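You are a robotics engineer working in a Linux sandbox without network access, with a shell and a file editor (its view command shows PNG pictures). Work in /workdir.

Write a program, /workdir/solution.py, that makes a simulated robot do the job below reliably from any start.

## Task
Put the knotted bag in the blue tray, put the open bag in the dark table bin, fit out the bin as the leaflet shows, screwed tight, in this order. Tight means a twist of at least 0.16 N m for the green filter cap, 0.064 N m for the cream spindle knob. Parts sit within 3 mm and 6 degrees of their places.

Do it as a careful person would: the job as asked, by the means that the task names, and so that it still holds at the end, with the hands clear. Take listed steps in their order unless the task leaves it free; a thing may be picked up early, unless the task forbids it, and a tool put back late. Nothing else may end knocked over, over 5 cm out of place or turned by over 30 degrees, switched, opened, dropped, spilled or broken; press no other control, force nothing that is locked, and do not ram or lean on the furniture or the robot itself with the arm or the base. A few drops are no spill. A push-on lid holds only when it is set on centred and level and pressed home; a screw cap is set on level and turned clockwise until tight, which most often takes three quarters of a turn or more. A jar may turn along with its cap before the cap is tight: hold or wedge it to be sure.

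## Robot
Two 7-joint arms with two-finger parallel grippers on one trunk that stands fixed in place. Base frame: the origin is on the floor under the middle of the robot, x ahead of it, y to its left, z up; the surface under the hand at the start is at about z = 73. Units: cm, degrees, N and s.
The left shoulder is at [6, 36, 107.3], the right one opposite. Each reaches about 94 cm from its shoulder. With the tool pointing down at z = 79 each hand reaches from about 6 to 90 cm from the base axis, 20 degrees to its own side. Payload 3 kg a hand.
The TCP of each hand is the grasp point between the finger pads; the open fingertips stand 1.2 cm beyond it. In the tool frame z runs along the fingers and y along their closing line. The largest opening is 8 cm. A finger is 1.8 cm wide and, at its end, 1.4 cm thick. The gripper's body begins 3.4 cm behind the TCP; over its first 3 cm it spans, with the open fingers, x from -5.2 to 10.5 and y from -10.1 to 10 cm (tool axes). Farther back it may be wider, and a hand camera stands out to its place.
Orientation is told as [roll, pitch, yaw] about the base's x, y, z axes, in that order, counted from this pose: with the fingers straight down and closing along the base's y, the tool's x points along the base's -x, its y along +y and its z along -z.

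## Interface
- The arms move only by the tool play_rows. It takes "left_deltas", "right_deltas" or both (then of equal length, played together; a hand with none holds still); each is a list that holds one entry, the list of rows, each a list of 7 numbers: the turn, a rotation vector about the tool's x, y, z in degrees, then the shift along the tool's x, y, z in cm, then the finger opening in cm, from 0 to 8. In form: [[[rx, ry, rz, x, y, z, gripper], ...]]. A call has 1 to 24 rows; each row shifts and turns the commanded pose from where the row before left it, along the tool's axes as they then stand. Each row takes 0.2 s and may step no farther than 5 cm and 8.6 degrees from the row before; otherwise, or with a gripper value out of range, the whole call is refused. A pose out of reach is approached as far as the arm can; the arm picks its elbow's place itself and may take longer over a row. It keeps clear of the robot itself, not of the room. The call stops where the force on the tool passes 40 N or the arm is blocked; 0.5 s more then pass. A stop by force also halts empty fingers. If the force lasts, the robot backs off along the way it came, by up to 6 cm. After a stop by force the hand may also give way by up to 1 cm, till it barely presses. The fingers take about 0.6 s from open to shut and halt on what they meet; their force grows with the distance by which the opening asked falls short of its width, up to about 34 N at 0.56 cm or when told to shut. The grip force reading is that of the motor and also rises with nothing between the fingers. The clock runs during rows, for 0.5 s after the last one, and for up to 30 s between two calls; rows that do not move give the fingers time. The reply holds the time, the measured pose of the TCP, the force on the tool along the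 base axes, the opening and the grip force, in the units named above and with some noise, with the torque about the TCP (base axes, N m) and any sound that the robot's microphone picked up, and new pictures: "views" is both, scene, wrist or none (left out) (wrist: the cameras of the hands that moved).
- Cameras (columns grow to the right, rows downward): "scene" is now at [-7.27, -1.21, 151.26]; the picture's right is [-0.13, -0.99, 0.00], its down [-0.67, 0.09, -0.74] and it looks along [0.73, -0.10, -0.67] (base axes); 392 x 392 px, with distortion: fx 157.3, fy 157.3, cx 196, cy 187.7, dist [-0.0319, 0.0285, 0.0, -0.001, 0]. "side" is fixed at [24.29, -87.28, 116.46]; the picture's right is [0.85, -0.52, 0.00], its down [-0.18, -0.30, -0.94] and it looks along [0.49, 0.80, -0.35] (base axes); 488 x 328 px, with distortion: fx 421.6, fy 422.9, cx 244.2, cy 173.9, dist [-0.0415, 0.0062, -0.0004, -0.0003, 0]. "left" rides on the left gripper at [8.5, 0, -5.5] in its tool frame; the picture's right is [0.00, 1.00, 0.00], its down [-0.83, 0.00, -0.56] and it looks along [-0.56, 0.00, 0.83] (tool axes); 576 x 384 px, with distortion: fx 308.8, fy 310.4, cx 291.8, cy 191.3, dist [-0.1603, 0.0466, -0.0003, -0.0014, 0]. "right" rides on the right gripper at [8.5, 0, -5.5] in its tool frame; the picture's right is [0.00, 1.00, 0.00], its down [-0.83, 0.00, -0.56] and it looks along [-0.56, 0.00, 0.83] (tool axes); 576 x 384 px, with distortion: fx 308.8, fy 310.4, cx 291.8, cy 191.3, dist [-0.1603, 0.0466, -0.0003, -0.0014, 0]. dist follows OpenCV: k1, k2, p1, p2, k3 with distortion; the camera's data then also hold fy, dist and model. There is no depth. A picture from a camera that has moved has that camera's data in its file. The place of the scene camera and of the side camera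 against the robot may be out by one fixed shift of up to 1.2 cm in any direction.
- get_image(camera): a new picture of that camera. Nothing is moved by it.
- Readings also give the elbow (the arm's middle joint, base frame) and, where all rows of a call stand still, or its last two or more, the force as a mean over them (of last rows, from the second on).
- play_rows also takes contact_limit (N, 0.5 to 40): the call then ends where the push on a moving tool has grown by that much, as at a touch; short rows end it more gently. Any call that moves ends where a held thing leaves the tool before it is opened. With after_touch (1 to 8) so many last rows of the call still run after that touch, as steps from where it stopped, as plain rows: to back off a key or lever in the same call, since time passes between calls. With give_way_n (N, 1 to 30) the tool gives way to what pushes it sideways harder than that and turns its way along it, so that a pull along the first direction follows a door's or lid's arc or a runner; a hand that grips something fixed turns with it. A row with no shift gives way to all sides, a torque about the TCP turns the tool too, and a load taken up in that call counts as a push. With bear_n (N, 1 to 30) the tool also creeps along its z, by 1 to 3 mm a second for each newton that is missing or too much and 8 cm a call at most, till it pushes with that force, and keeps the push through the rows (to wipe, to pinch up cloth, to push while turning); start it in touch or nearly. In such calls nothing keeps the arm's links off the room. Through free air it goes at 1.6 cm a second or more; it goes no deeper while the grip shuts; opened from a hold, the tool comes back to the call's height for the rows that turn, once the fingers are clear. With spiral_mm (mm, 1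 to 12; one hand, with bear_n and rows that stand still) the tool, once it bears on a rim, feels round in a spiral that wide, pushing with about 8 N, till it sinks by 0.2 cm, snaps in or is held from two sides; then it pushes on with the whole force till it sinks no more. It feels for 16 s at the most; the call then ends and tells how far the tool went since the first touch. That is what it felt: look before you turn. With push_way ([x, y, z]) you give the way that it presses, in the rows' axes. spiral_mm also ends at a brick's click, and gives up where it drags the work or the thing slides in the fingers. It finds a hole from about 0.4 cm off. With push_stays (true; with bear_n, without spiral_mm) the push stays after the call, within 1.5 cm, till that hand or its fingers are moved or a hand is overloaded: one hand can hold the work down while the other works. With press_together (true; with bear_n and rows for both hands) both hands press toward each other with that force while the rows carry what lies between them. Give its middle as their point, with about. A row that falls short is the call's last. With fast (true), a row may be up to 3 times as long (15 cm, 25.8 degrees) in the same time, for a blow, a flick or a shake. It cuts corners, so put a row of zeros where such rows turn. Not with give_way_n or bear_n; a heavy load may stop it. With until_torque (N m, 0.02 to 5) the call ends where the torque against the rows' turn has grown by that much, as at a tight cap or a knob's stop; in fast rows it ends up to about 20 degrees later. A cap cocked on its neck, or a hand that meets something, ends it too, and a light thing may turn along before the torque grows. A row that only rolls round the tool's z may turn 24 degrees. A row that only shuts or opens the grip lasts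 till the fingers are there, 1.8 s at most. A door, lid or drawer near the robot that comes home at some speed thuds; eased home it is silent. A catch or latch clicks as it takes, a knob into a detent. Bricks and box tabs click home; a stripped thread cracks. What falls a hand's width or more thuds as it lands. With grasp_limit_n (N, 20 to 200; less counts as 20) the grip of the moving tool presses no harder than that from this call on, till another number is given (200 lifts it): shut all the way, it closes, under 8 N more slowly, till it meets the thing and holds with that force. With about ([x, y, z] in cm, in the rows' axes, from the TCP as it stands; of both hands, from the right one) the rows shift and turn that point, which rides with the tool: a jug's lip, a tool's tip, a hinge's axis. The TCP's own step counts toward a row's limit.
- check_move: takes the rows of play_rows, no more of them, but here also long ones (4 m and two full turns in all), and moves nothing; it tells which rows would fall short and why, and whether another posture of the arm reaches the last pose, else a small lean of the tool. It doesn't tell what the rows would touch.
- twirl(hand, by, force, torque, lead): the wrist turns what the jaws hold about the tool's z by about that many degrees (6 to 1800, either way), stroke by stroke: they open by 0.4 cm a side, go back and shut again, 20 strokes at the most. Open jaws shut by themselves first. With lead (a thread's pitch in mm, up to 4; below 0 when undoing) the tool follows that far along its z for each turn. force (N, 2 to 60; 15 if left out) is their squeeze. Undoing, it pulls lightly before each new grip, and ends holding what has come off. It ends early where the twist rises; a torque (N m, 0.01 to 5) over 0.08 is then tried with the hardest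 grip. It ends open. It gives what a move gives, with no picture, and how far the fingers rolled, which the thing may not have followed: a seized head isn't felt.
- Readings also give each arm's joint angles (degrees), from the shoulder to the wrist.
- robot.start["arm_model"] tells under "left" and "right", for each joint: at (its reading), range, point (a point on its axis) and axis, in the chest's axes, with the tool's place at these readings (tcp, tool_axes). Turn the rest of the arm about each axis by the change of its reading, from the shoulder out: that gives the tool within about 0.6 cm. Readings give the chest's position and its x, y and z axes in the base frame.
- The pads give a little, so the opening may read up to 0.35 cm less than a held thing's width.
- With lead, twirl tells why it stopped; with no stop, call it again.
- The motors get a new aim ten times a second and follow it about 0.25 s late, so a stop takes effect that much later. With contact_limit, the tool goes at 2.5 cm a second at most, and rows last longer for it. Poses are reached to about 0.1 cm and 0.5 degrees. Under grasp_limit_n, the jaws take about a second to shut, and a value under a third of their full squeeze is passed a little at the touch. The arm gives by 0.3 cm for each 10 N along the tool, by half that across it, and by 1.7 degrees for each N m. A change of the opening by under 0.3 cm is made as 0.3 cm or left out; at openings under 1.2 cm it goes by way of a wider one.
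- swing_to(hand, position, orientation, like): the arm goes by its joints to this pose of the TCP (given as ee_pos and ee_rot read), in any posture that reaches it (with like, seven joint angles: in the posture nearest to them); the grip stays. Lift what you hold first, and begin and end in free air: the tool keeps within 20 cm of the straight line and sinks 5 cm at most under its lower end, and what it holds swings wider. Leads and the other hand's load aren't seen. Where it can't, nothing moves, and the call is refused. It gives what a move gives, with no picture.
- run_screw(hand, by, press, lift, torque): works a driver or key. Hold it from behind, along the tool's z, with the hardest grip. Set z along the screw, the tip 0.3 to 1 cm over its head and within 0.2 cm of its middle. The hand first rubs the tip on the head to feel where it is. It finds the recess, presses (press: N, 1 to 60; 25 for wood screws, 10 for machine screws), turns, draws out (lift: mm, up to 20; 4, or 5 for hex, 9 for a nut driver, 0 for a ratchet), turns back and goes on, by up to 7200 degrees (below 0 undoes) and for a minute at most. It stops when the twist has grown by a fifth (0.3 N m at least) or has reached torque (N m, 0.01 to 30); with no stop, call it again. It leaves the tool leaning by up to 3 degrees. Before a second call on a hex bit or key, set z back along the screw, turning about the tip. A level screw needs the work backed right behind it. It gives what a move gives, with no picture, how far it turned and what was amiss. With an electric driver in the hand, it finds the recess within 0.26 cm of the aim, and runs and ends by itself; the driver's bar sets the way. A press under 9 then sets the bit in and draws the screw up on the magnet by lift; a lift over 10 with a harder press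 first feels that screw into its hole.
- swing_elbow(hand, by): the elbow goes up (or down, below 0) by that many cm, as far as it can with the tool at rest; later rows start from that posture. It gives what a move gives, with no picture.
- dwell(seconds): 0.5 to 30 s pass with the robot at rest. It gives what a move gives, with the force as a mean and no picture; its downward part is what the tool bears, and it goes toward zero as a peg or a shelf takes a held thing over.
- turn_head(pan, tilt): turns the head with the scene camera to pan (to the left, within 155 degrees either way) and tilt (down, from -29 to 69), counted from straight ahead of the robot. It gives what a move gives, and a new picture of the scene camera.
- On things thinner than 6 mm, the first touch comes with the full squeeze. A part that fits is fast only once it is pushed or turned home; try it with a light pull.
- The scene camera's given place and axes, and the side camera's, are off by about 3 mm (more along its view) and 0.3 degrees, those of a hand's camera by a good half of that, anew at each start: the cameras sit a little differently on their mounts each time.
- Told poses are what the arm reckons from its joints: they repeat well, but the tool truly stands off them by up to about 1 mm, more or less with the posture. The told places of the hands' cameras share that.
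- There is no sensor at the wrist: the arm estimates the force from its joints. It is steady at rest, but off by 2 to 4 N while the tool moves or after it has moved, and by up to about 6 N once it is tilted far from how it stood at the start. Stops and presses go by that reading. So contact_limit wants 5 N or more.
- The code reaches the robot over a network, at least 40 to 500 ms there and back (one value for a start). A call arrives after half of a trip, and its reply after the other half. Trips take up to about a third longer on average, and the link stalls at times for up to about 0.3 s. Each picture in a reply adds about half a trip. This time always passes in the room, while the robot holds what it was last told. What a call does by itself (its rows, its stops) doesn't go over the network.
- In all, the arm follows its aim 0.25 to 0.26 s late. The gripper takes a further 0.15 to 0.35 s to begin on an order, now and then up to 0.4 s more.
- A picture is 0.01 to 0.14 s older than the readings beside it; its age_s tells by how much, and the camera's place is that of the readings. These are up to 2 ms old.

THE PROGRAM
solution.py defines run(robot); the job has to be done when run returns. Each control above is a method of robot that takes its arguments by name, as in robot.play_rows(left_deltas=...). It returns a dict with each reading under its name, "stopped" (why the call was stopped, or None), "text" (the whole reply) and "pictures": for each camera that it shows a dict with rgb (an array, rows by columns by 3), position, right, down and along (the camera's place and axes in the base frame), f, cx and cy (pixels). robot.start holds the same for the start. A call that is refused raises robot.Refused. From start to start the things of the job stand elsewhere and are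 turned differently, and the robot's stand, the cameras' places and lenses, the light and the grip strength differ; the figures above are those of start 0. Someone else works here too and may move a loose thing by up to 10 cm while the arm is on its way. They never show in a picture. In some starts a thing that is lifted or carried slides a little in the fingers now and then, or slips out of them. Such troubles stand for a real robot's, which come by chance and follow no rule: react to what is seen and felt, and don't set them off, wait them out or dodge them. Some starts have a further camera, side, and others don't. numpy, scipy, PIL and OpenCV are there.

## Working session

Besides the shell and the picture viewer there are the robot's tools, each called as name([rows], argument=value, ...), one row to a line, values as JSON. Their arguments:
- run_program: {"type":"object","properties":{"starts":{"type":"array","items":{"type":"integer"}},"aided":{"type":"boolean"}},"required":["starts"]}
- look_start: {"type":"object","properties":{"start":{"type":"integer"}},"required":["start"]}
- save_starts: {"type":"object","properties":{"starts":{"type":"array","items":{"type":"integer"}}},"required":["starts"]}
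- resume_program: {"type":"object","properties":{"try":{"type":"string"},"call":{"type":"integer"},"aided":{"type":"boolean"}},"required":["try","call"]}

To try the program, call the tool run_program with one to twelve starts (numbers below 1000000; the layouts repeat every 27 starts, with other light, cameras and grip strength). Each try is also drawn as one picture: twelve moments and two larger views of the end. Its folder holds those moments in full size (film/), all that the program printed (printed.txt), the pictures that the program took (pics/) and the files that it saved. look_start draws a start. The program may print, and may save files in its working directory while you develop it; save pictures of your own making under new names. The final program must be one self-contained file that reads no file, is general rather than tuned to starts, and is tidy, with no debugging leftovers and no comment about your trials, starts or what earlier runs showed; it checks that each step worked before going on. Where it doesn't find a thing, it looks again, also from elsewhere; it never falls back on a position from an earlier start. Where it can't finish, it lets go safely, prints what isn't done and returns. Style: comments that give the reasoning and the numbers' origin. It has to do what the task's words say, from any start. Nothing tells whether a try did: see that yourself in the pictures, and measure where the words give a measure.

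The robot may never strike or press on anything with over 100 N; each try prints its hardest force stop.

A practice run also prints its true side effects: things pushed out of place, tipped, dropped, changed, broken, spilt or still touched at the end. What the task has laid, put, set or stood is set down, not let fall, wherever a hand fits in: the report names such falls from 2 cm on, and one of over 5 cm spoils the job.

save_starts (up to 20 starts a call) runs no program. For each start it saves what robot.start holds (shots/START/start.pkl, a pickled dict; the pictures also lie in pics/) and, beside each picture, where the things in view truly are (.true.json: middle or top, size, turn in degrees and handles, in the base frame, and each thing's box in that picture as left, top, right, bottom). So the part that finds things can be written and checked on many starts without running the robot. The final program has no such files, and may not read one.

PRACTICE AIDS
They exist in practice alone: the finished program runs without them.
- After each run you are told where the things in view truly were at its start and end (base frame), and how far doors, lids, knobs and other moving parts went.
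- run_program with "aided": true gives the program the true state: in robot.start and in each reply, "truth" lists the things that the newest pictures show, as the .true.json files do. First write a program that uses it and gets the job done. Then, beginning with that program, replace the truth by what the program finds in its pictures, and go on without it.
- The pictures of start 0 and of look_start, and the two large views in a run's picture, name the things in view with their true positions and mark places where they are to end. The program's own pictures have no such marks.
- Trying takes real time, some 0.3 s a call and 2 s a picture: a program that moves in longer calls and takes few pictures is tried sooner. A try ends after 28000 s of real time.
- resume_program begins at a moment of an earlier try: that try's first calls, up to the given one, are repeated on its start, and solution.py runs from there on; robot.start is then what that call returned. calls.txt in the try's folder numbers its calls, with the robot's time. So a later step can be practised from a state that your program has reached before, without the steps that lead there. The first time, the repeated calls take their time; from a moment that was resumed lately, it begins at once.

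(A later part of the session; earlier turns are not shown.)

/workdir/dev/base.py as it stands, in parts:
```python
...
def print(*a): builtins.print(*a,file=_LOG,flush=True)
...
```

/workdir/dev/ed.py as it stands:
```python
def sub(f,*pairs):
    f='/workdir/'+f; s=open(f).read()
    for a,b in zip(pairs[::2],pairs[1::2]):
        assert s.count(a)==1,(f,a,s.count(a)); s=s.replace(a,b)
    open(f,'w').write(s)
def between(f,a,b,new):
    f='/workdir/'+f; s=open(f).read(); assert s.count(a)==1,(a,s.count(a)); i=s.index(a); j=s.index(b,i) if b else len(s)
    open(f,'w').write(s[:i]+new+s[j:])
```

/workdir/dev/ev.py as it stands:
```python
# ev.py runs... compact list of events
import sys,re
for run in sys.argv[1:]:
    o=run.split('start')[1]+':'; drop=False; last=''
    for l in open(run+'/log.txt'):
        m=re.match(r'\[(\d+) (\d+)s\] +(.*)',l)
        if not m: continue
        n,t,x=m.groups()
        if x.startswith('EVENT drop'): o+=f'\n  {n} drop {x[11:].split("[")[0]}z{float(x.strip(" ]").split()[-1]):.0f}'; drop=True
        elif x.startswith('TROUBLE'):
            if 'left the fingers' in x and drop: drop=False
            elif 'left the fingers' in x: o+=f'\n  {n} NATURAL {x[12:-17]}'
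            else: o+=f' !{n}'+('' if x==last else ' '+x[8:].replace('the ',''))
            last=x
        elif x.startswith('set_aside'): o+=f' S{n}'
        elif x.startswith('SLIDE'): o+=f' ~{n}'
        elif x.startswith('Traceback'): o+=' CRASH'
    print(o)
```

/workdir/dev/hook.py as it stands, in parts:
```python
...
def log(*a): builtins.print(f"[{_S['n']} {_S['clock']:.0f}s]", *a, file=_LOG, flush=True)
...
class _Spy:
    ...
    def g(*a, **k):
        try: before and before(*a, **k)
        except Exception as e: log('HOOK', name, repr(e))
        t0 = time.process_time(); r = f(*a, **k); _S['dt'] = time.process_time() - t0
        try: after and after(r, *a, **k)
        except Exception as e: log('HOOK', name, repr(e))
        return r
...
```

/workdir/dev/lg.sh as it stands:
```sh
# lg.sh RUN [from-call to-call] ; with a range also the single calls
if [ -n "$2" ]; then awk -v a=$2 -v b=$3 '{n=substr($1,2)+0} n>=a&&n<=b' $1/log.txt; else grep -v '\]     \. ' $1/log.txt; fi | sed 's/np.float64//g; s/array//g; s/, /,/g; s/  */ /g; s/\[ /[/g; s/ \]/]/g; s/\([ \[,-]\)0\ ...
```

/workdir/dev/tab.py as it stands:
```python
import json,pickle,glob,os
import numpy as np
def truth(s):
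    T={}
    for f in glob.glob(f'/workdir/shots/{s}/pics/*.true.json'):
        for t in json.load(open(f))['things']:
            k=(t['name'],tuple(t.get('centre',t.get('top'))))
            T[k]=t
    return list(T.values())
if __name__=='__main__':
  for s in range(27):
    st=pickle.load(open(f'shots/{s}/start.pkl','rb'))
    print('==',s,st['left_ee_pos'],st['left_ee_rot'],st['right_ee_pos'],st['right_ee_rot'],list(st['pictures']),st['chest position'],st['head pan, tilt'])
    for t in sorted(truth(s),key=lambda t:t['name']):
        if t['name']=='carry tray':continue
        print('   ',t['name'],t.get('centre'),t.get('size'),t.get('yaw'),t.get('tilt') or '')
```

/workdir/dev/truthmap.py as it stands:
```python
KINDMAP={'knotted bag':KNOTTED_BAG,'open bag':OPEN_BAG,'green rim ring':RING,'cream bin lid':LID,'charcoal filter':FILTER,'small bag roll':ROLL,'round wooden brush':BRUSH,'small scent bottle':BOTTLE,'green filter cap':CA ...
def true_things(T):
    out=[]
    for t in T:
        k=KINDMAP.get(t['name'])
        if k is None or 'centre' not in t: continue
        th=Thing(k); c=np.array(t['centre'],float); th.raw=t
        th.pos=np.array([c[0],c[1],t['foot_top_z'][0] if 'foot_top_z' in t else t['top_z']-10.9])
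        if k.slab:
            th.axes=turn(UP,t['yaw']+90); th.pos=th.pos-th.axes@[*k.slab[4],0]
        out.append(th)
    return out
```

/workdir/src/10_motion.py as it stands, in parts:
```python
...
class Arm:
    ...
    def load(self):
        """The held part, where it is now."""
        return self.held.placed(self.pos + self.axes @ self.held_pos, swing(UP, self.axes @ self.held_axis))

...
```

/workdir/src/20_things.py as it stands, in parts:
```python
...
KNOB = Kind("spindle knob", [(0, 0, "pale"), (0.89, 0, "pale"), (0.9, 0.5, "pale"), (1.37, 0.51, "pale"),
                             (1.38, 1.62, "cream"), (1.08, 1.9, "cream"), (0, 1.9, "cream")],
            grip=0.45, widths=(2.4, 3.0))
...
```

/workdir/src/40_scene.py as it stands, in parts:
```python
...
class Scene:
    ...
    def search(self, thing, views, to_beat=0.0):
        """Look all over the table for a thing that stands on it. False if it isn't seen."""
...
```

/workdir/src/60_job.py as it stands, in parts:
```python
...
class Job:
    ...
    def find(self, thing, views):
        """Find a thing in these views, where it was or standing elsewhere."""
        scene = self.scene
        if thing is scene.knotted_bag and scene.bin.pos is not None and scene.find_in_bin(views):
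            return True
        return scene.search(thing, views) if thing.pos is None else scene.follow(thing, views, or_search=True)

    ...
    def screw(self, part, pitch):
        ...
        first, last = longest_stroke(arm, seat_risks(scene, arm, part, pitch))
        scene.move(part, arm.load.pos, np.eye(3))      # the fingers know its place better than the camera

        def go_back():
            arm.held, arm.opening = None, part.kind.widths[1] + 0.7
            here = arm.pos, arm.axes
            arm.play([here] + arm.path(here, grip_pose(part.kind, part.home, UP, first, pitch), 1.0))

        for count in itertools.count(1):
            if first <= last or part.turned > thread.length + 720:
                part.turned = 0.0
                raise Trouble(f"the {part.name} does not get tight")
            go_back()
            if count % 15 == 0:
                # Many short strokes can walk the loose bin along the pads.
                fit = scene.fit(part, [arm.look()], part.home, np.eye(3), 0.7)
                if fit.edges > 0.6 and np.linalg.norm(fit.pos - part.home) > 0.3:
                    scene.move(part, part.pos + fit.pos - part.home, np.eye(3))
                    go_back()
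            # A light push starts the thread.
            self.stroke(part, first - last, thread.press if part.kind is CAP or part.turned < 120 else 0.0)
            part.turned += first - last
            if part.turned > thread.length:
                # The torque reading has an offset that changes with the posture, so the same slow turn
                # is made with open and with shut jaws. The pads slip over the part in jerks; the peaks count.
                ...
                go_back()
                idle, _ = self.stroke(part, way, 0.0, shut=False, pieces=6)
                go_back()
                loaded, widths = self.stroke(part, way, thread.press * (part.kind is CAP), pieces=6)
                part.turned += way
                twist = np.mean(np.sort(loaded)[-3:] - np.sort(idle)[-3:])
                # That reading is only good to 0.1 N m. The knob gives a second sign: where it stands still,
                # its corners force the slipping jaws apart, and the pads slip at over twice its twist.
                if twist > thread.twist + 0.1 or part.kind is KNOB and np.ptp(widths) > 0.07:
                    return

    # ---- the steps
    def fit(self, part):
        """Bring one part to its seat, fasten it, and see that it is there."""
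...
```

```bash
cd /workdir && python dev/ev.py runs/023_* | grep -E "brush|bottle|NATURAL" | cut -c1-130; echo; python - <<'EOF'
import re,glob
for f in sorted(glob.glob('/workdir/runs/0*/log.txt')):
    L=open(f).read().split('\n'); g=None
    for i,l in enumerate(L):
        m=re.match(r'\[(\d+) (\d+)s\] +\. (\w) (\d+) \[(.*?)\] \[(.*?)\]',l)
        if not m: continue
        if 'grasp_l' in l: g=m
        if 'left the tool' in l and not any('EVENT' in x for x in L[max(0,i-3):i]):
            p=[float(v) for v in m[5].split()]; q=[float(v) for v in g[5].split()]
            t=next((x for x in L[i:i+3] if 'TROUBLE' in x),'')
            s=next((x for x in L[i-1:i] if 'SLIDE' in x),'')
            print(f.split('/')[3],m[1],t.split('TROUBLE the ')[-1][:14],'row',re.search(r'row (\d+)',l)[1],'of',m[4],'dt',int(m[2])-int(g[2]),'from',[round(v) for v in q],'moved',[round(a-b,1) for a,b in zip(p,q)],s[s.find('tilt'):][:34])
EOF
```

```text
  112 drop filter cap z86 !148 filter cap is not to be seen !172 scent bottle is not to be seen !190
  200 drop bag roll z98 !220 scent bottle is not to be seen !243 !261 !269 right hand met something on its way down !287 scent bot
  381 drop spindle knob z85 !401 scent bottle is not to be seen !419 !437
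  56 NATURAL rim ring !76 rim ring is not to be seen !95 !114
  340 drop scent bottle z90
  524 drop brush z93
  444 drop brush z93
  424 drop brush z93
  430 drop scent bottle z95
  400 drop brush z90 ~441
  441 NATURAL scent bottle ~463
  463 NATURAL scent bottle
  376 drop brush z92
  419 drop scent bottle z95
  107 NATURAL filter cap
  359 drop brush z93
  404 drop scent bottle z95
  601 drop brush z93 ~646
  646 NATURAL scent bottle

014_start6 100 filter left th row 9 of 11 dt 5 from [74, -18, 76] moved [-0.5, 14.9, 24.0] 
015_start8 926 brush left the row 6 of 7 dt 2 from [63, -22, 80] moved [-0.0, 0.0, 9.8] 
019_start8 110 filter left th row 9 of 19 dt 3 from [84, -14, 76] moved [0.0, 0.0, 19.1] 
020_start10 668 brush left the row 11 of 20 dt 3 from [65, -36, 80] moved [2.4, 10.9, 11.9] tilt 97 at [ 65.3 -38.4  75.7] Fz 
023_start108 441 scent bottle l row 5 of 19 dt 1 from [75, -46, 83] moved [-0.0, -0.1, 10.7] tilt 0 at [ 74.6 -46.1  78.8] Fz -
023_start108 463 scent bottle l row 5 of 19 dt 2 from [75, -46, 83] moved [-0.0, 0.0, 10.2] tilt 0 at [ 74.7 -46.2  78.8] Fz -
023_start110 107 filter cap lef row 6 of 19 dt 2 from [83, -35, 76] moved [-0.0, -0.0, 12.4] tilt 0 at [ 83.1 -36.6  75.2] Fz -
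023_start111 646 scent bottle l row 11 of 20 dt 3 from [75, -31, 83] moved [0.5, 7.6, 12.5] tilt 2 at [ 74.8 -26.9  78.8] Fz 0
024_start156 545 brush left the row 6 of 21 dt 2 from [67, -39, 80] moved [0.0, 0.0, 11.8] tilt 95 at [ 76.  -53.8  49.4] Fz 
```

View /workdir/runs/024_start156/film.png

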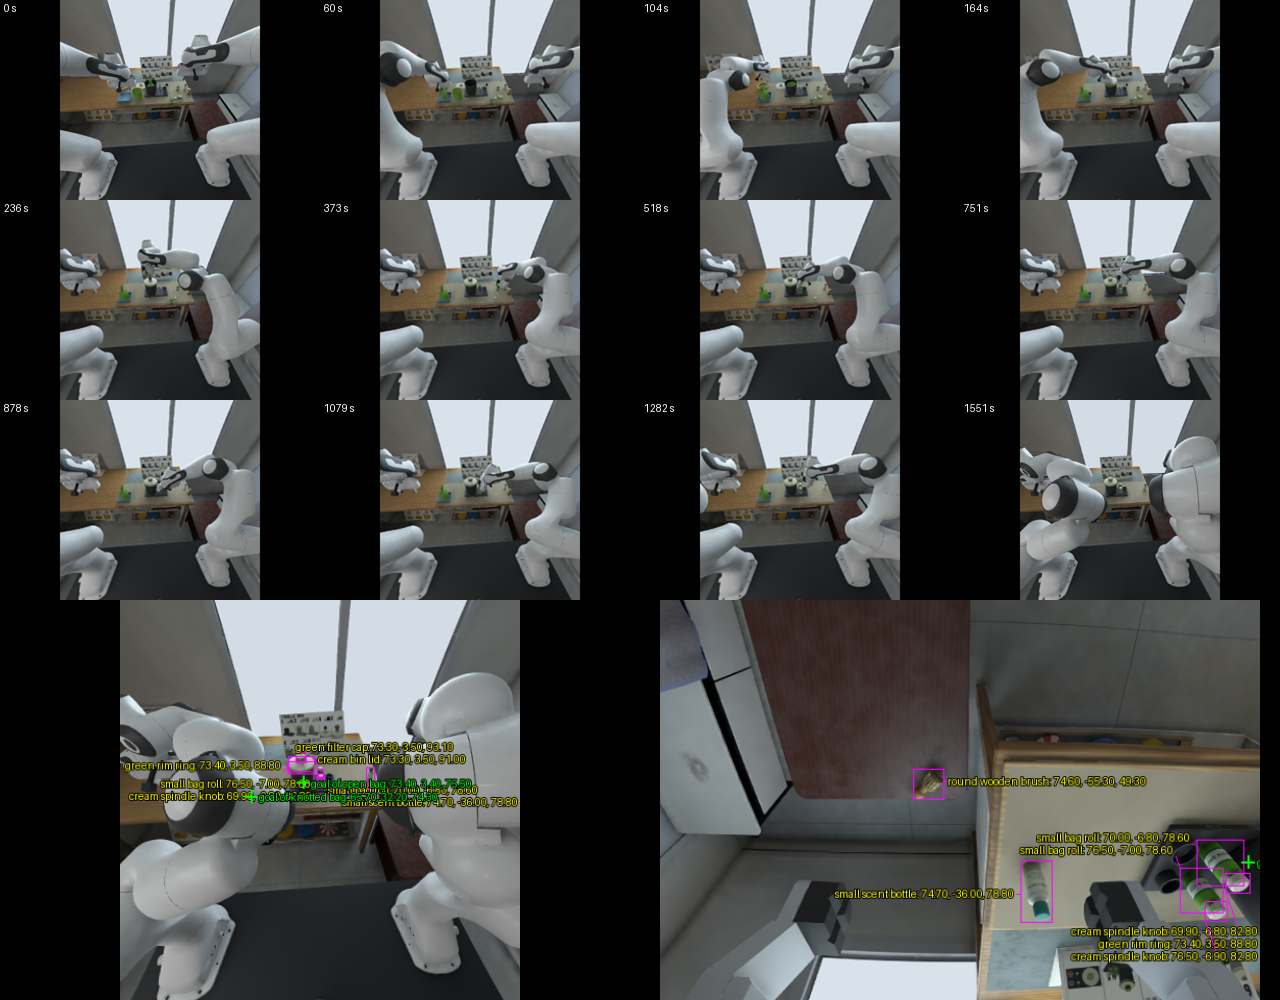

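```bash
cd /workdir && cat dev/tw.py; ls runs/024_start144; W=150 sh dev/lg.sh runs/024_start144 610 636 | cut -c1-150; tail -3 runs/024_start144/calls.txt | cut -c1-200
```

```text
import re,sys,numpy as np
for f in sys.argv[1:]:
    L=[]; W=[]
    for l in open(f+'/log.txt'):
        m=re.search(r'\] w (\S+)',l)
        if m: W.append(float(m[1]))
        if 'torques' in l and 'File' not in l:
            L.append((l.split('torques')[1].split()[1],float(l.split('torques')[1].split()[2]),np.array(re.findall(r'float64\((.*?)\)',l),float),W[-7:]))
    print(f[-8:])
    for a,b in zip(L[::2],L[1::2]): print(f"   {a[0]}{a[1]:.0f}:{np.mean(np.sort(b[2])[-3:]-np.sort(a[2])[-3:]):.2f}/{np.mean(b[2][2:]-a[2][2:]):.2f}",*b[3])
calls.txt
film
film.png
log.txt
pics
printed.txt
solution.py
views.pkl
[610 1454s] . r 7 [75.06 -13.29 83.71] [-.3 -25.2 55.] F [-1.2 1.7 -1.5] T [.12,-.34,-.26] w 2.72
[611 1458s] . r 9 [75.02 -13.34 83.63] [. -25. 110.] F [-.6 -.1 -1.5] T [.33,-.02,-.2] w 3.72
[612 1460s] . r 1 [75.01 -13.3 83.71] [.1 -25. 110.] F [.2 -.5 -1.6] T [.4,-.03,-.22] w 2.63 grasp_l=20
[613 1462s] . r 7 [75.04 -13.31 83.7] [. -25.1 54.8] F [1.6 1.5 -2.1] T [.47,-.27,-.28] w 2.61
[614 1466s] . r 9 [74.87 -13.41 83.58] [.3 -24.9 110.2] F [-2.5 . .9] T [.14,-.19,-.14] w 3.71
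[615 1468s] . r 1 [74.92 -13.4 83.6] [.4 -24.9 110.1] F [-2.3 .9 -.3] T [-.03,-.18,-.27] w 2.64 grasp_l=20
[616 1470s] . r 7 [74.9 -13.4 83.59] [. -25.1 55.2] F [-.5 .2 -1.] T [.24,-.11,-.18] w 2.64
[617 1473s] . r 9 [74.98 -13.31 83.65] [. -25.2 110.2] F [.9 -.6 -.9] T [.23,-.12,-.19] w 3.74
[618 1475s] . r 1 [75.01 -13.24 83.66] [.1 -25.1 105.1] F [-.2 -1.6 -.8] T [.26,.0,-.17] w 3.74
[619 1476s] . r 1 [75.01 -13.33 83.61] [.2 -25.2 100.] F [-.9 .3 -1.5] T [.16,-.29,-.3] w 3.74
[620 1477s] . r 1 [75.01 -13.23 83.59] [.3 -25.2 94.8] F [1.2 .5 -2.] T [.04,-.13,-.09] w 3.74
[621 1478s] . r 1 [74.98 -13.25 83.68] [.3 -25.1 90.1] F [-2.5 -.5 -1.3] T [.31,-.25,-.31] w 3.74
[622 1480s] . r 1 [75. -13.26 83.65] [.4 -25.2 84.7] F [-1.9 -2.1 -2.5] T [.31,-.4,-.32] w 3.74
[623 1481s] . r 1 [75.06 -13.25 83.61] [.5 -25.2 79.7] F [-1.3 -.1 -1.6] T [.14,-.13,.01] w 3.74
[623 1481s] torques spindle knob 2145.0 [(-.17),(-.3),(-.09),(-.31),(-.32),(0.01)]
[624 1483s] . r 6 [74.95 -13.4 83.56] [. -25. 110.4] F [-1.3 -.2 -1.6] T [.2,-.24,-.24] w 3.74
[625 1485s] . r 1 [74.92 -13.38 83.58] [. -25. 110.3] F [-1.4 -.4 -1.1] T [.18,-.16,-.23] w 2.73 grasp_l=20
[626 1487s] . r 1 [74.92 -13.37 83.58] [-.1 -25. 105.1] F [1.1 -.1 -1.9] T [.14,-.08,-.05] w 2.73
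[627 1488s] . r 1 [74.92 -13.37 83.58] [. -25. 100.3] F [-.3 -.2 -1.] T [.19,-.36,-.11] w 2.73
[628 1490s] . r 1 [74.92 -13.27 83.61] [-.1 -25.1 95.1] F [1.2 1.7 -2.3] T [.25,-.32,-.23] w 2.68
[629 1491s] . r 1 [74.9 -13.37 83.58] [-.2 -25.2 90.5] F [2. .4 -3.9] T [.39,-.12,-.2] w 2.65
[630 1492s] . r 1 [74.9 -13.39 83.58] [-.2 -25.1 85.4] F [1.1 -.4 -3.4] T [.36,-.11,.03] w 2.63
[631 1493s] . r 1 [74.89 -13.38 83.58] [-.2 -25.1 80.3] F [1.1 -1.2 -4.7] T [.32,-.06,-.05] w 2.62
[631 1493s] torques spindle knob 2145.0 [(-.05),(-.11),(-.23),(-.2),(0.03),(-.05)]
[631 1493s] leave 
[632 1495s] . r 1 [74.91 -13.35 83.64] [-.1 -25.1 80.2] F [. -.4 -.3] T [.16,.04,-.17] w 3.62 grasp_l=200
[633 1497s] . r 4 [74.88 -13.32 87.65] [-.1 -25. 80.2] F [1.3 -.2 -2.1] T [.03,.11,-.26] w 3.62
[634 1499s] . r 2 [74.86 -13.32 91.65] [-.3 -24.8 80.2] F [.3 -1.2 -2.6] T [.27,-.08,-.16] w 8.0
[635 1500s] . r 1 [74.86 -13.33 91.64] [-.3 -24.8 80.2] F [.3 -1.3 -2.5] T [.26,-.08,-.16] w 8.0 views=wrist
[635 1500s] fit spindle knob 1 merit .81 edges .87 [74.84 -13.46 81.98] d [-.13 -.12 .05] ERR [-.06 -.16 .08] tilt 0
[635 1500s] STEP brush
[635 1500s] grip brush ('right',.05,5.7,([80., ., .]),0,80.0) .9s
[636 1506s] . r 10 [69.09 -45.37 88.3] [.2 -.2 80.] F [-1.3 .9 -.5] T [-.02,-.12,-.08] w 8.0
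673 1582.0 s play_rows
674 1583.2 s play_rows
675 1587.5 s play_rows
```

```bash
cd /workdir && W=150 sh dev/lg.sh runs/024_start144 366 377 | cut -c1-170; grep -n "fit spindle knob\|STEP\|grip spindle" runs/024_start144/log.txt | sed -n '8,60p' | cut -c1-170 | grep -v "merit -"
```

```text
[366 854s] . r 1 [81.28 -11.62 83.83] [-.1 29.6 -79.8] F [-6. -1. 2.] T [.1,-.35,.02] w 2.62 grasp_l=20
[367 856s] . r 4 [81.54 -11.7 83.79] [. 29.8 -109.9] F [2. -3.6 -.2] T [.27,-.05,.12] w 2.61
[368 859s] . r 6 [81.31 -11.5 83.9] [.1 30.3 -79.9] F [-.2 -.9 .1] T [.2,-.17,-.12] w 3.71
[369 861s] . r 1 [81.3 -11.54 83.9] [-.2 30.3 -80.2] F [-5.4 -1.9 1.1] T [.24,-.23,-.2] w 2.56 grasp_l=20
[370 862s] . r 4 [81.62 -11.66 83.9] [-.1 30.3 -110.1] F [3.5 -2.7 -1.1] T [.21,-.24,-.06] w 2.55
[371 865s] . r 6 [81.22 -11.64 83.87] [-.1 29.9 -79.6] F [.5 .1 -1.6] T [.19,.01,-.07] w 3.75
[372 867s] . r 1 [81.17 -11.62 83.86] [-.3 29.9 -80.] F [-4.1 -1. -.7] T [.2,.0,.01] w 2.57 grasp_l=20
[373 869s] . r 4 [81.48 -11.69 83.86] [. 30.1 -110.1] F [3.9 -3.1 -2.] T [.35,-.03,.16] w 2.57
[374 872s] . r 6 [81.36 -11.45 83.9] [-.2 29.8 -80.] F [.8 -1. -.4] T [.35,-.16,-.01] w 3.67
[375 874s] . r 1 [81.28 -11.04 84.04] [-.1 30. -79.8] F [-2.9 4.5 4.] T [.25,-.11,.02] w 1.42 grasp_l=20
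[375 874s] TROUBLE the jaws closed to 1.4 cm on the spindle knob
[375 874s] recover spindle knob
[375 874s] leave 
[376 876s] . r 1 [81.36 -11.01 84.09] [. 30.3 -79.7] F [-.5 -1.8 -.5] T [.24,-.14,-.15] w 2.4 grasp_l=200
[377 879s] . r 7 [81.38 -11.38 93.85] [-.2 29.8 -79.8] F [-.4 -.1 -.5] T [.18,-.14,.06] w 2.4
[377 879s] survey
81:[27 72s] STEP open bag
107:[43 110s] STEP rim ring
139:[62 156s] STEP lid
193:[97 242s] STEP filter
228:[119 294s] STEP filter cap
298:[173 431s] STEP bag roll
331:[193 483s] STEP bag roll
362:[211 525s] STEP spindle knob
363:[211 525s]  grip spindle knob ('right', 1.58, 5.6, array([85., 30.,  0.]), 30, -80.0) 0.5s
366:[213 530s]   fit spindle knob 1 merit 0.66 edges 0.86 [ 73.61 -33.06  73.9 ] d [ 0.    0.12 -0.  ] ERR [ 0.01 -0.06  0.  ] tilt 0
369:[215 536s]   fit spindle knob 1 merit 0.73 edges 0.86 [ 73.63 -33.01  73.9 ] d [ 0.02  0.05 -0.  ] ERR [ 0.03 -0.01 -0.  ] tilt 0
370:[215 536s]   fit spindle knob 2 merit 0.68 edges 0.83 [ 73.62 -33.02  73.91] d [-0.   -0.01  0.01] ERR [ 0.02 -0.02  0.01] tilt 0
563:[385 896s]   fit spindle knob 4 merit 0.50 edges 0.68 [ 68.62 -24.49  73.94] d [0.06 0.01 0.05] ERR [ 0.12 -0.19  0.04] tilt 0
571:[390 938s]   fit spindle knob 2 merit 0.58 edges 0.86 [ 81.65 -13.2   82.11] d [-0.05  0.12  0.02] ERR [ 0.05 -0.1   0.01] tilt 0
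572:[390 938s] STEP spindle knob
573:[390 938s]  grip spindle knob ('right', 1.48, 5.6, array([ 80., -40.,   0.]), -40, 100.0) 0.3s
577:[393 949s]   fit spindle knob 1 merit 0.74 edges 0.91 [ 81.58 -13.2   82.11] d [-0.12  0.12  0.02] ERR [-0.02 -0.1   0.01] tilt 0
580:[395 954s]   fit spindle knob 1 merit 0.68 edges 0.98 [ 81.57 -13.24  82.12] d [-0.01 -0.04  0.01] ERR [-0.03 -0.14  0.02] tilt 0
581:[395 954s]   fit spindle knob 2 merit 0.74 edges 0.93 [ 81.58 -13.21  82.11] d [ 0.01  0.03 -0.01] ERR [-0.02 -0.11  0.01] tilt 0
630:[442 1055s]   fit spindle knob 1 merit 0.88 edges 0.93 [ 81.56 -13.3   81.98] d [-0.05 -0.08  0.  ] ERR [ 0.06 -0.1   0.08] tilt 0
673:[481 1131s]   fit spindle knob 1 merit 0.69 edges 0.92 [ 81.51 -13.48  81.93] d [-0.09 -0.26  0.02] ERR [-0.09 -0.08  0.03] tilt 0
674:[481 1131s] STEP spindle knob
675:[481 1131s]  grip spindle knob ('right', 0.92, 5.6, array([ 90., -25.,   0.]), -25, 110.0) 0.6s
678:[483 1136s]   fit spindle knob 1 merit 0.65 edges 0.85 [ 68.48 -24.36  73.93] d [-0.14  0.13 -0.01] ERR [-0.02 -0.06  0.03] tilt 0
681:[485 1142s]   fit spindle knob 1 merit 0.57 edges 0.77 [ 68.5  -24.41  73.94] d [ 0.02 -0.05  0.01] ERR [ 0.   -0.11  0.04] tilt 0
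682:[485 1142s]   fit spindle knob 2 merit 0.62 edges 0.80 [ 68.49 -24.37  73.92] d [-0.01  0.04 -0.01] ERR [-0.01 -0.07  0.02] tilt 0
746:[541 1277s]   fit spindle knob 1 merit 0.81 edges 0.95 [ 74.93 -13.34  82.31] d [-0.04  0.01  0.  ] ERR [ 0.03 -0.04  0.01] tilt 0
793:[587 1396s]   fit spindle knob 1 merit 0.70 edges 0.89 [ 74.93 -13.42  82.08] d [-0.04 -0.07  0.  ] ERR [ 0.03 -0.12 -0.02] tilt 0
845:[635 1500s]   fit spindle knob 1 merit 0.81 edges 0.87 [ 74.84 -13.46  81.98] d [-0.13 -0.12  0.05] ERR [-0.06 -0.16  0.08] tilt 0
846:[635 1500s] STEP brush
877:[653 1541s] STEP scent bottle
```

```bash
cd /workdir/dev && cat > t26.py <<'EOF'
# true total turn of each knob, with the test readings
from lib import *
import re
for run in sorted(glob.glob('../runs/'+sys.argv[1])):
    d=pickle.load(open(run+'/views.pkl','rb')); L=open(run+'/log.txt').read().split('\n'); tests=[]; W=[]
    for l in L:
        m=re.search(r'\] w (\S+)',l)
        if m: W.append(float(m[1]))
        if 'torques spindle' in l: tests.append((int(l[1:].split()[0]),float(l.split('knob')[1].split()[0]),np.array(re.findall(r'float64\((.*?)\)',l),float),W[-7:]))
    for step in (8,9):
        R=[r for r in d['rec'] if r['step']==step]; k=max(i for i,r in enumerate(R) if r['held']); R=R[k:]
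        def kn(r):
            T=[t for t in r['truth'] if t['name']=='cream spindle knob' and np.linalg.norm(np.array(t['centre'][:2])-R[-1]['pos'][:2])<3]
            return T and T[0]
        a,b=kn(R[0]),kn(R[-1]); T=[t for t in tests if R[0]['n']<t[0]<R[-1]['n']]
        print(run[-3:],step,round((a['yaw']-b['yaw']-2130+180)%360+2130-180),b['centre'][2],b['foot_top_z'],*[f"| {y[1]:.0f} {np.mean(np.sort(y[2])[-3:]-np.sort(x[2])[-3:]):.2f} {[round(100*w-200) for w in y[3]]}" for x,y in zip(T[::2],T[1::2])])
EOF
python t26.py '024_*'; python - <<'EOF'
import pickle
d=pickle.load(open('/workdir/runs/024_start144/views.pkl','rb'))
print([t for t in d['rec'][-1]['truth'] if 'knob' in t['name'] or 'cap' in t['name']])
EOF
```

```text
135 8 2161 82.8 [81.9, 83.8] | 2170 0.15 [59, 64, 69, 72, 74, 74, 70]
135 9 2160 82.8 [81.9, 83.8] | 2150 0.29 [59, 59, 59, 66, 70, 74, 74]
138 8 2161 82.8 [81.9, 83.8] | 2160 0.29 [58, 58, 61, 67, 70, 73, 73]
138 9 2162 82.8 [81.9, 83.8] | 2150 0.25 [64, 67, 73, 73, 73, 73, 67]
140 8 2161 82.8 [81.9, 83.8] | 2160 0.18 [74, 74, 70, 66, 63, 59, 59]
140 9 2161 82.8 [81.9, 83.8] | 2145 0.24 [59, 63, 66, 74, 74, 74, 74]
144 8 2160 82.8 [81.9, 83.8] | 2145 0.20 [74, 69, 65, 58, 58, 63, 68]
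144 9 2156 82.9 [81.9, 83.8] | 2145 0.06 [73, 73, 73, 68, 65, 63, 62]
145 8 2161 82.8 [81.9, 83.8] | 2150 0.35 [58, 58, 58, 64, 69, 74, 75]
145 9 2161 82.8 [81.9, 83.8] | 2160 0.16 [69, 74, 75, 74, 72, 67, 62]
146 8 2160 82.8 [81.9, 83.8] | 2160 0.30 [67, 62, 57, 62, 67, 70, 73]
146 9 2161 82.8 [81.9, 83.8] | 2145 0.17 [65, 62, 62, 59, 62, 67, 73]
148 8 2160 82.8 [81.9, 83.8] | 2145 0.20 [69, 69, 74, 76, 74, 71, 66]
148 9 2160 82.8 [81.9, 83.8] | 2160 0.19 [74, 69, 66, 59, 59, 64, 69]
152 8 2160 82.8 [81.9, 83.8] | 2170 0.25 [62, 59, 62, 69, 73, 76, 76]
152 9 2161 82.8 [81.9, 83.8] | 2150 0.13 [73, 73, 76, 76, 73, 69, 66]
156 8 2160 82.8 [81.9, 83.8] | 2145 0.32 [59, 59, 59, 59, 64, 69, 74]
156 9 2161 82.8 [81.9, 83.8] | 2150 0.29 [69, 66, 62, 59, 64, 69, 74]
157 8 2162 82.8 [81.9, 83.8] | 2145 0.23 [73, 73, 73, 77, 73, 69, 61]
157 9 2162 82.8 [81.9, 83.8] | 2150 0.15 [69, 73, 77, 73, 73, 65, 61]
160 8 2160 82.8 [81.9, 83.8] | 2170 0.30 [75, 72, 69, 62, 58, 65, 69]
160 9 2160 82.8 [81.9, 83.8] | 2145 0.15 [72, 72, 72, 75, 75, 75, 72] | 2230 0.28 [58, 65, 69, 75, 75, 72, 69]
161 8 2161 82.8 [81.9, 83.8] | 2160 0.20 [65, 70, 73, 75, 75, 75, 73]
161 9 2161 82.8 [81.9, 83.8] | 2145 0.24 [62, 60, 60, 60, 65, 70, 75]
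[{'name': 'green filter cap', 'centre': [78.3, -3.2, 93.1], 'size': [4.9, 4.9, 2.7], 'yaw': -76.0, 'tilt': 0, 'foot_top_z': [91.8, 94.5]}, {'name': 'cream spindle knob', 'centre': [74.9, -13.3, 82.9], 'size': [2.8, 2.8, 1.9], 'yaw': -36.0, 'tilt': 0, 'foot_top_z': [81.9, 83.8]}, {'name': 'cream spindle knob', 'centre': [81.5, -13.5, 82.8], 'size': [2.8, 2.8, 1.9], 'yaw': 104.0, 'tilt': 0, 'foot_top_z': [81.9, 83.8]}]
```

```bash
cd /workdir && python dev/tw.py runs/024_* | grep -v knob | cut -c1-22 | tr -d '\n' | sed 's/  */ /g'; echo; W=150 sh dev/lg.sh runs/024_start144 226 375 | grep -v "w 3.[67]" | awk 'NR<14 || NR%6<2 || /fit/' | cut -c1-110 | sed 's/ T \[[^]]*\]//'
```

```text
start135 cap560:0.34/0.26 4.start138 cap570:0.49/0.52 4.start140 cap585:0.40/0.42 4.start144 cap650:0.41/0.28 4.start145 cap560:0.62/0.60 4.start146 cap560:0.41/0.44 4.start148 cap560:0.53/0.48 4.start152 cap560:0.45/0.25 4.start156 cap560:0.51/0.48 4.start157 cap560:0.46/0.43 4.start160 cap560:0.49/0.46 4.start161 cap600:0.48/0.44 4.
[227 564s] . r 1 [81.44 -11.7 84.18] [-.2 29.8 -80.2] F [-1.7 -1.1 -.3] w 2.74 grasp_l=20
[228 567s] . r 7 [81.46 -11.71 84.13] [. 30.2 -110.1] F [-4.1 -.1 6.] w 2.74 bear_n=7.0
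[229 568s] . r 1 [81.46 -11.71 84.13] [.1 30.2 -110.1] F [-1.8 .2 1.] w 2.73
[231 572s] . r 1 [81.46 -11.76 84.07] [-.5 29.7 -80.2] F [-.3 . -1.7] w 2.58 grasp_l=20
[232 575s] . r 7 [81.47 -11.76 84.04] [-.1 30.1 -109.9] F [-4.5 1. 4.6] w 2.58 bear_n=7.0
[233 576s] . r 1 [81.47 -11.76 84.04] [-.2 30. -109.9] F [-2.5 1.1 .4] w 2.58
[235 580s] . r 1 [81.51 -11.77 84.16] [-.3 29.9 -80.2] F [-1. -.5 .] w 2.72 grasp_l=20
[236 583s] . r 7 [81.48 -11.76 84.09] [-.1 30.3 -110.] F [-.9 1.1 5.5] w 2.71 bear_n=7.0
[237 584s] . r 1 [81.48 -11.76 84.09] [-.1 30.4 -110.] F [-.6 .4 2.1] w 2.69
[239 588s] . r 1 [81.46 -11.77 84.15] [-.3 30.1 -80.1] F [2.9 .8 -.7] w 2.74 grasp_l=20
[240 591s] . r 7 [81.44 -11.77 84.09] [. 30.1 -110.1] F [-1.7 -.5 7.9] w 2.73 bear_n=7.0
[241 592s] . r 1 [81.43 -11.77 84.09] [.1 30.1 -110.1] F [-.7 -.1 3.5] w 2.73
[243 596s] . r 1 [81.41 -11.76 84.11] [-.2 29.7 -80.2] F [-.6 -1.5 .4] w 2.58 grasp_l=20
[250 610s] . r 4 [81.52 -11.79 84.24] [-.4 29.9 -110.2] F [.6 -1.9 -1.3] w 2.73
[252 615s] . r 1 [81.43 -11.76 84.18] [.3 30. -79.8] F [5.2 -.2 .2] w 2.58 grasp_l=20
[259 629s] . r 4 [81.47 -11.75 84.1] [.1 30. -109.8] F [.7 . .] w 2.73
[261 633s] . r 1 [81.45 -11.71 84.15] [.1 30. -79.9] F [-1.7 -.6 -.1] w 2.58 grasp_l=20
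[268 648s] . r 4 [81.43 -11.72 84.16] [-.2 30. -110.1] F [3.4 .1 -2.] w 2.73
[270 652s] . r 1 [81.43 -11.75 84.13] [-.3 29.9 -80.1] F [-1.9 -.3 -.3] w 2.58 grasp_l=20
[273 658s] fit spindle knob 1 merit -.04 edges .74 [81.46 -11.88 82.4] d [.01 -.14 .] ERR [.06 -.08 .] tilt 0
[277 666s] . r 1 [81.4 -11.72 84.13] [-.1 29.8 -80.1] F [-.3 -.8 .9] w 2.73 grasp_l=20
[278 668s] . r 4 [81.47 -11.73 84.11] [.2 30.2 -110.] F [2.8 -.5 -1.8] w 2.73
[286 685s] . r 1 [81.39 -11.68 84.1] [-.4 29.9 -80.] F [-1.2 -.4 -.6] w 2.74 grasp_l=20
[287 688s] . r 4 [81.48 -11.68 84.09] [-.1 30.2 -110.1] F [2.9 -1. -2.6] w 2.73
[295 705s] . r 1 [81.39 -11.71 84.12] [-.1 29.7 -79.7] F [. -.7 -.2] w 2.74 grasp_l=20
[296 707s] . r 4 [81.46 -11.72 84.1] [. 29.8 -109.7] F [1.2 1.4 -.2] w 2.73
[304 725s] . r 1 [81.36 -11.61 83.96] [-.4 30. -80.3] F [-1.2 -.4 -1.] w 2.74 grasp_l=20
[305 727s] . r 4 [81.5 -11.65 83.96] [-.4 30.3 -110.4] F [5.8 .2 -1.2] w 2.74
[313 744s] . r 1 [81.37 -11.67 84.07] [-.3 29.8 -79.8] F [-5.3 -1.2 -.3] w 2.75 grasp_l=20
[314 746s] . r 4 [81.52 -11.68 84.05] [-.1 29.9 -110.1] F [2.8 .4 -.8] w 2.75
[319 756s] fit spindle knob 1 merit -.50 edges .84 [81.38 -12.03 82.28] d [-.07 -.29 .] ERR [.08 -.03 -.02] ti
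[321 760s] . r 4 [81.55 -11.57 84.] [. 30.2 -110.2] F [2.6 2.7 -1.7] w 2.61
[323 764s] . r 1 [81.33 -11.77 84.] [-.3 29.9 -79.8] F [-1.9 -1.8 -.9] w 2.75 grasp_l=20
[330 779s] . r 4 [81.46 -11.71 83.96] [-.2 30.4 -109.9] F [3.4 .8 -2.9] w 2.63
[332 783s] . r 1 [81.38 -11.73 83.94] [-.4 29.7 -80.3] F [-6.2 -2.9 .4] w 2.75 grasp_l=20
[339 798s] . r 4 [81.44 -11.73 83.96] [.1 30.4 -110.2] F [3.9 -.2 -2.1] w 2.61
[341 802s] . r 1 [81.27 -11.64 83.98] [-.6 29.9 -80.3] F [-5.1 .1 .1] w 2.72 grasp_l=20
[348 816s] . r 4 [81.54 -11.7 83.92] [. 29.8 -110.] F [4.2 -2. .2] w 2.58
[350 821s] . r 1 [81.27 -11.54 83.89] [-.4 30. -79.9] F [-4.4 -1.5 1.4] w 2.67 grasp_l=20
[357 836s] . r 4 [81.58 -11.66 83.86] [-.2 30.1 -109.8] F [2.8 -1.3 -1.3] w 2.6
[359 840s] . r 1 [81.24 -11.63 83.92] [-.5 29.9 -80.3] F [-6.2 -1.4 -.2] w 2.61 grasp_l=20
[365 852s] fit spindle knob 1 merit -1.10 edges .35 [81.23 -12.64 82.15] d [-.23 -.9 .] ERR [.03 -.14 .05] til
[366 854s] . r 1 [81.28 -11.62 83.83] [-.1 29.6 -79.8] F [-6. -1. 2.] w 2.62 grasp_l=20
[367 856s] . r 4 [81.54 -11.7 83.79] [. 29.8 -109.9] F [2. -3.6 -.2] w 2.61
[375 874s] . r 1 [81.28 -11.04 84.04] [-.1 30. -79.8] F [-2.9 4.5 4.] w 1.42 grasp_l=20
[375 874s] TROUBLE the jaws closed to 1.4 cm on the spindle knob
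```

```bash
cd /workdir && cat > /tmp/e.py <<'EOF'
exec(open('/workdir/dev/ed.py').read())
sub('src/60_job.py',
'''        for count in itertools.count(1):
''','''        proofs = 0
        for count in itertools.count(1):
''',
'''            if count % 15 == 0:
                # Many short strokes can walk the loose bin along the pads.
''','''            if count % 8 == 0:
                # Short strokes can walk the loose bin along the pads, and the faster the farther it is off.
''',
'if fit.edges > 0.6 and np.linalg.norm(fit.pos - part.home) > 0.3:','if fit.edges > 0.5 and np.linalg.norm(fit.pos - part.home) > 0.15:',
'''                if twist > thread.twist + 0.1 or part.kind is KNOB and np.ptp(widths) > 0.07:
                    return
''','''                proofs += twist > thread.twist + 0.1 or part.kind is KNOB and np.ptp(widths) > 0.07
                if proofs == 2:     # once may be chance
                    return
''')
EOF
python /tmp/e.py; W=200 sh dev/lg.sh runs/024_start135 197 208 | sed 's/ T \[[^]]*\]//' | cut -c1-190;  W=200 sh dev/lg.sh runs/024_start135 222 228 | sed 's/ T \[[^]]*\]//' | cut -c1-170; grep "grip spindle" runs/024_start135/log.txt
```

```text
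[197 440s] . r 7 [69.93 -16.66 81.19] [. -35.1 85.] F [-.4 1.1 .7] w 3.34 contact=12.0 TOUCH
[197 440s] inserted bag roll off [-.01 .02 .13] feels 2
[197 440s] leave 
[198 441s] . r 1 [69.94 -16.65 81.19] [. -35.2 85.] F [-.1 1.7 .3] w 4.34 grasp_l=200
[199 442s] . r 4 [69.92 -16.66 85.12] [. -35.1 85.] F [2.2 1.1 .3] w 4.34
[200 444s] . r 2 [69.87 -16.65 89.21] [. -35.2 85.] F [1.1 1.5 -.3] w 8.0
[201 445s] . r 1 [69.87 -16.65 89.2] [. -35.2 85.] F [1. 1.5 -.2] w 8.0 views=wrist
[201 445s] fit bag roll 1 merit .68 edges .84 [69.93 -16.66 75.57] d [-.01 -.01 .16] ERR [.03 -.16 .07] tilt 0
[201 445s] STEP spindle knob
[201 445s] grip spindle knob ('right',.99,5.6,([130., 25., .]),25,-40.0) .5s
[202 450s] . r 15 [85.57 -24.37 86.95] [-.1 25. 130.5] F [1.2 -.1 -.7] w 8.0
[203 451s] . r 1 [85.53 -24.38 86.92] [-.1 25. 130.4] F [1.3 . -.5] w 8.0 views=wrist
[203 451s] fit spindle knob 1 merit .66 edges .78 [85.1 -24.32 73.9] d [-.29 .17 .] ERR [.1 -.02 -.] tilt 0
[204 455s] . r 18 [85.09 -24.49 78.04] [-.1 25. 129.9] F [.9 -.1 .7] w 5.6 contact=8.0
[205 456s] . r 1 [85.1 -24.49 78.08] [-.1 25. 129.9] F [1. -.2 .7] w 5.6 views=wrist
[205 456s] fit spindle knob 1 merit .61 edges .76 [85.04 -24.33 73.94] d [-.06 -.01 .04] ERR [.04 -.03 .04] tilt 0
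[205 456s] fit spindle knob 2 merit .67 edges .81 [85.06 -24.33 73.97] d [.02 -. .03] ERR [.06 -.03 .07] tilt 0
[206 458s] . r 5 [85.38 -24.79 76.38] [-.7 25.3 129.3] F [.4 -.2 .4] w 5.6 contact=8.0 the right forearm leant on something,up to 28 N
[207 460s] . r 1 [85.43 -24.78 76.28] [-.5 25.5 129.2] F [.6 -.3 .2] w 5.6 the right forearm leant on something,up to 45 N hardest press of base,trunk or arm so far: 44 N stopped in r
[207 460s] TROUBLE the right hand does not get to its place
[207 460s] recover spindle knob
[207 460s] leave 
[208 461s] . r 1 [85.38 -24.84 76.14] [-.2 25.3 129.3] F [1.1 . -.1] w 6.59 grasp_l=200 the right forearm leant on something,up to 12 N hardest press of base,trunk or arm so far: 44 N
[222 520s] . r 1 [85.4 -24. 85.29] [-.3 -10. 69.9] F [.7 1.2 -.3] w 8.0 views=wrist hardest press of base,trunk or arm so far: 44 N
[222 520s] make_out spindle knob 2 [85.28 -24.3 74.72] ((0.69),([85.09,-24.31, 73.86]),([-.02, .01, 1.])) ((0.69),([85.09,-24.31, 73.86]),([-.02, .01, 1.])) 5.3s ERR [.09
[222 520s] STEP spindle knob
[222 520s] grip spindle knob ('right',1.07,5.6,([130., 26., -1.]),25,-40.0) .5s
[223 530s] . r 13 [84.97 -24.24 86.87] [-1. 25.9 129.8] F [1.3 .6 .3] w 8.0 hardest press of base,trunk or arm so far: 44 N
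[224 531s] . r 1 [84.97 -24.27 86.89] [-1. 25.8 129.7] F [1. .6 .5] w 8.0 views=wrist hardest press of base,trunk or arm so far: 44 N
[224 531s] fit spindle knob 1 merit .70 edges .89 [85.03 -24.15 73.2] d [-.06 .16 -.66] axis [.06 -.13 .99] ERR [.03 .15 -.7] tilt 0
[225 536s] . r 20 [85.25 -24.75 77.33] [-2.5 17.2 129.] F [1.1 .8 -.4] w 5.6 contact=8.0 hardest press of base,trunk or arm so far: 44 N
[226 538s] . r 1 [85.26 -24.76 77.37] [-2.5 17.2 129.] F [1. .7 -.4] w 5.6 views=wrist hardest press of base,trunk or arm so far: 44 N
[226 538s] fit spindle knob 1 merit .48 edges .60 [84.85 -23.97 73.63] d [-.17 .18 .43] axis [.18 -.16 .97] ERR [-.15 .33 -.27] tilt 0
[226 538s] fit spindle knob 2 merit .55 edges .66 [84.81 -24.12 73.35] d [-.04 -.15 -.28] axis [.2 -.18 .96] ERR [-.19 .18 -.55] tilt 0
[227 541s] . r 5 [85.17 -24.48 75.38] [1.5 10.7 130.9] F [.5 .2 -.3] w 5.6 contact=8.0 hardest press of base,trunk or arm so far: 44 N TOUCH
[227 541s] TROUBLE the right hand met something on its way down
[227 541s] recover spindle knob
[227 541s] leave 
[228 542s] . r 1 [85.17 -24.49 75.39] [1.5 10.7 130.9] F [.6 -.2 -.3] w 6.59 grasp_l=200 hardest press of base,trunk or arm so far: 44 N
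[201 445s]  grip spindle knob ('right', 0.99, 5.6, array([130.,  25.,   0.]), 25, -40.0) 0.5s
[222 520s]  grip spindle knob ('right', 1.07, 5.6, array([130.,  26.,  -1.]), 25, -40.0) 0.5s
[242 599s]  grip spindle knob ('right', 1.12, 5.6, array([130.,  27.,  -0.]), 25, -40.0) 0.4s
[387 923s]  grip spindle knob ('right', 1.66, 5.6, array([ 85., -25.,   0.]), -25, 110.0) 0.5s
```

```bash
cd /workdir && grep "rim ring" runs/024_start152/log.txt | head -24 | sed 's/array//g; s/np.float64//g; s/  */ /g' | cut -c1-190; echo; W=200 sh dev/lg.sh runs/024_start157 185 190 | sed 's/ T \[[^]]*\]//' | cut -c1-170; echo;  grep "grip spindle" runs/024_start140/log.txt
```

```text
[10 13s] fit rim ring 4 merit 0.75 edges 0.83 [82.43 31.11 73.78] d [ 0.43 0.11 -0.12] axis [-0.01 0.1 0.99] ERR [ 0.02 -0.18 0.17] tilt 6
[10 13s] search rim ring True () 1.2s
[44 95s] STEP rim ring
[44 95s] grip rim ring ('left', 0.11, 4.4, ([-135., -4., 4.]), 0, -135.0) 1.3s
[46 101s] fit rim ring 1 merit 0.59 edges 0.69 [82.37 31.26 73.8 ] d [-0.06 0.16 0.03] axis [-0. 0.1 1. ] ERR [-0.04 -0.03 0.2 ] tilt 6
[48 107s] fit rim ring 1 merit -0.42 edges 0.27 [81.74 29.75 73.82] d [-0.63 -1.51 0.01] axis [0.04 0.19 0.98] ERR [-8.16 -8.05 0.82] tilt 0
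[48 107s] search rim ring False (0.1,) 0.0s
[48 107s] TROUBLE the rim ring is no longer where it was
[48 107s] recover rim ring
[59 127s] hunt rim ring
[59 127s] make_out rim ring 4 ((0.64), ([89.92, 37.61, 73.11]), ([-0. , -0.01, 1. ])) ((0.64), ([89.82, 37.52, 73.26]), ([-0. , -0.01, 1. ])) 3.6s ERR [ 0.02 -0.19 0.11] yaw 65.0 tilt 0
[65 151s] make_out rim ring 2 [89.91 37.6 74.21] ((0.64), ([89.86, 37.74, 73.19]), ([-0. , -0.02, 1. ])) ((0.64), ([89.86, 37.74, 73.19]), ([-0. , -0.02, 1. ])) 4.8s ERR [-0.04 -0.06 0.19] y
[65 151s] STEP rim ring
[65 151s] grip rim ring ('left', 0.13, 4.4, ([-120., 11., -0.]), 10, -120.0) 1.0s
[67 160s] fit rim ring 1 merit 0.58 edges 0.71 [89.88 37.78 73.17] d [ 0.01 0.04 -0.02] axis [ 0.01 -0.01 1. ] ERR [-0.02 -0.02 0.17] tilt 0
[69 165s] fit rim ring 1 merit 0.27 edges 0.72 [89.9 37.78 73.08] d [ 0.03 -0. -0.09] ERR [ 0. -0.02 0.08] tilt 0
[69 165s] fit rim ring 2 merit 0.49 edges 0.73 [89.9 37.76 73.1 ] d [-0.01 -0.01 0.01] ERR [-0. -0.04 0.1 ] tilt 0
[74 178s] held rim ring d [ 0.14 -0.01 0.11] tilt 0.0 TRUE d [0.36 0.02 0.25] 1
[76 182s] held rim ring d [0.07 0. 0.01] tilt 0.0 TRUE d [0.16 0.02 0.14] 1
[80 188s] inserted rim ring off [ 0.03 -0.08 0.07] feels 2
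[84 192s] fit rim ring 1 merit 0.64 edges 0.73 [73.08 -6.43 87.79] d [0.06 0.08 0.09] ERR [-0.02 -0.03 0.09] tilt 0
[92 211s] fit rim ring 1 merit 0.40 edges 0.57 [73.24 -6.45 87.7 ] d [0.22 0.06 0. ] ERR [ 0.14 -0.05 -0. ] tilt 0
[94 215s] fit rim ring 2 merit 0.36 edges 0.58 [73.11 -6.35 87.79] d [-0.12 0.11 0.1 ] ERR [0.01 0.05 0.09] tilt 0

[185 380s] . r 1 [76.56 -6.59 89.24] [.1 -35.4 95.] F [. -1.5 -1.5] w 8.0 views=wrist
[185 380s] fit bag roll 1 merit .71 edges .85 [76.6 -6.65 75.57] d [.08 .05 .11] ERR [. -.05 .07] tilt 0
[185 380s] STEP bag roll
[185 380s] grip bag roll ('right',.77,6.300000000000001,([105.,-25., .]),-25,75.0) .6s
[186 383s] . r 7 [72.3 -29.93 87.54] [-.4 -24.9 105.1] F [-.5 -2. .3] w 8.0
[187 383s] . r 1 [72.36 -29.87 87.56] [-.3 -24.8 105.1] F [.2 -2. -.1] w 8.0 views=wrist
[187 383s] fit bag roll 1 merit .70 edges .79 [72.44 -29.78 73.92] d [.05 .12 .03] ERR [.04 .02 .02] tilt 0
[188 387s] . r 11 [72.45 -29.82 82.35] [.2 -25. 104.9] F [-1.2 -1.2 .4] w 6.32 contact=8.0
[189 388s] . r 1 [72.44 -29.82 82.34] [.2 -25. 104.8] F [-1.4 -1.3 .5] w 6.32 views=wrist
[189 388s] fit bag roll 1 merit -1.05 edges .00 [72.44 -29.78 73.92] d [. . .] ERR [.04 .02 .02] tilt 0
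[189 388s] search bag roll False (0.1,) .0s
[189 388s] TROUBLE the bag roll is no longer where it was
[189 388s] recover bag roll
[189 388s] leave 
[190 389s] . r 1 [72.45 -29.82 82.35] [.2 -25. 104.9] F [-1.2 -1.2 .4] w 7.29 grasp_l=200

[224 438s]  grip spindle knob ('right', 0.06, 5.0, array([-85.,   0.,   0.]), None, None) 1.6s
[236 468s]  grip spindle knob ('right', 2.34, 5.6, array([ 90., -30.,   0.]), -30, 85.0) 0.2s
[608 1044s]  grip spindle knob ('right', 0.92, 5.6, array([100., -25.,   0.]), -25, 110.0) 0.5s
```

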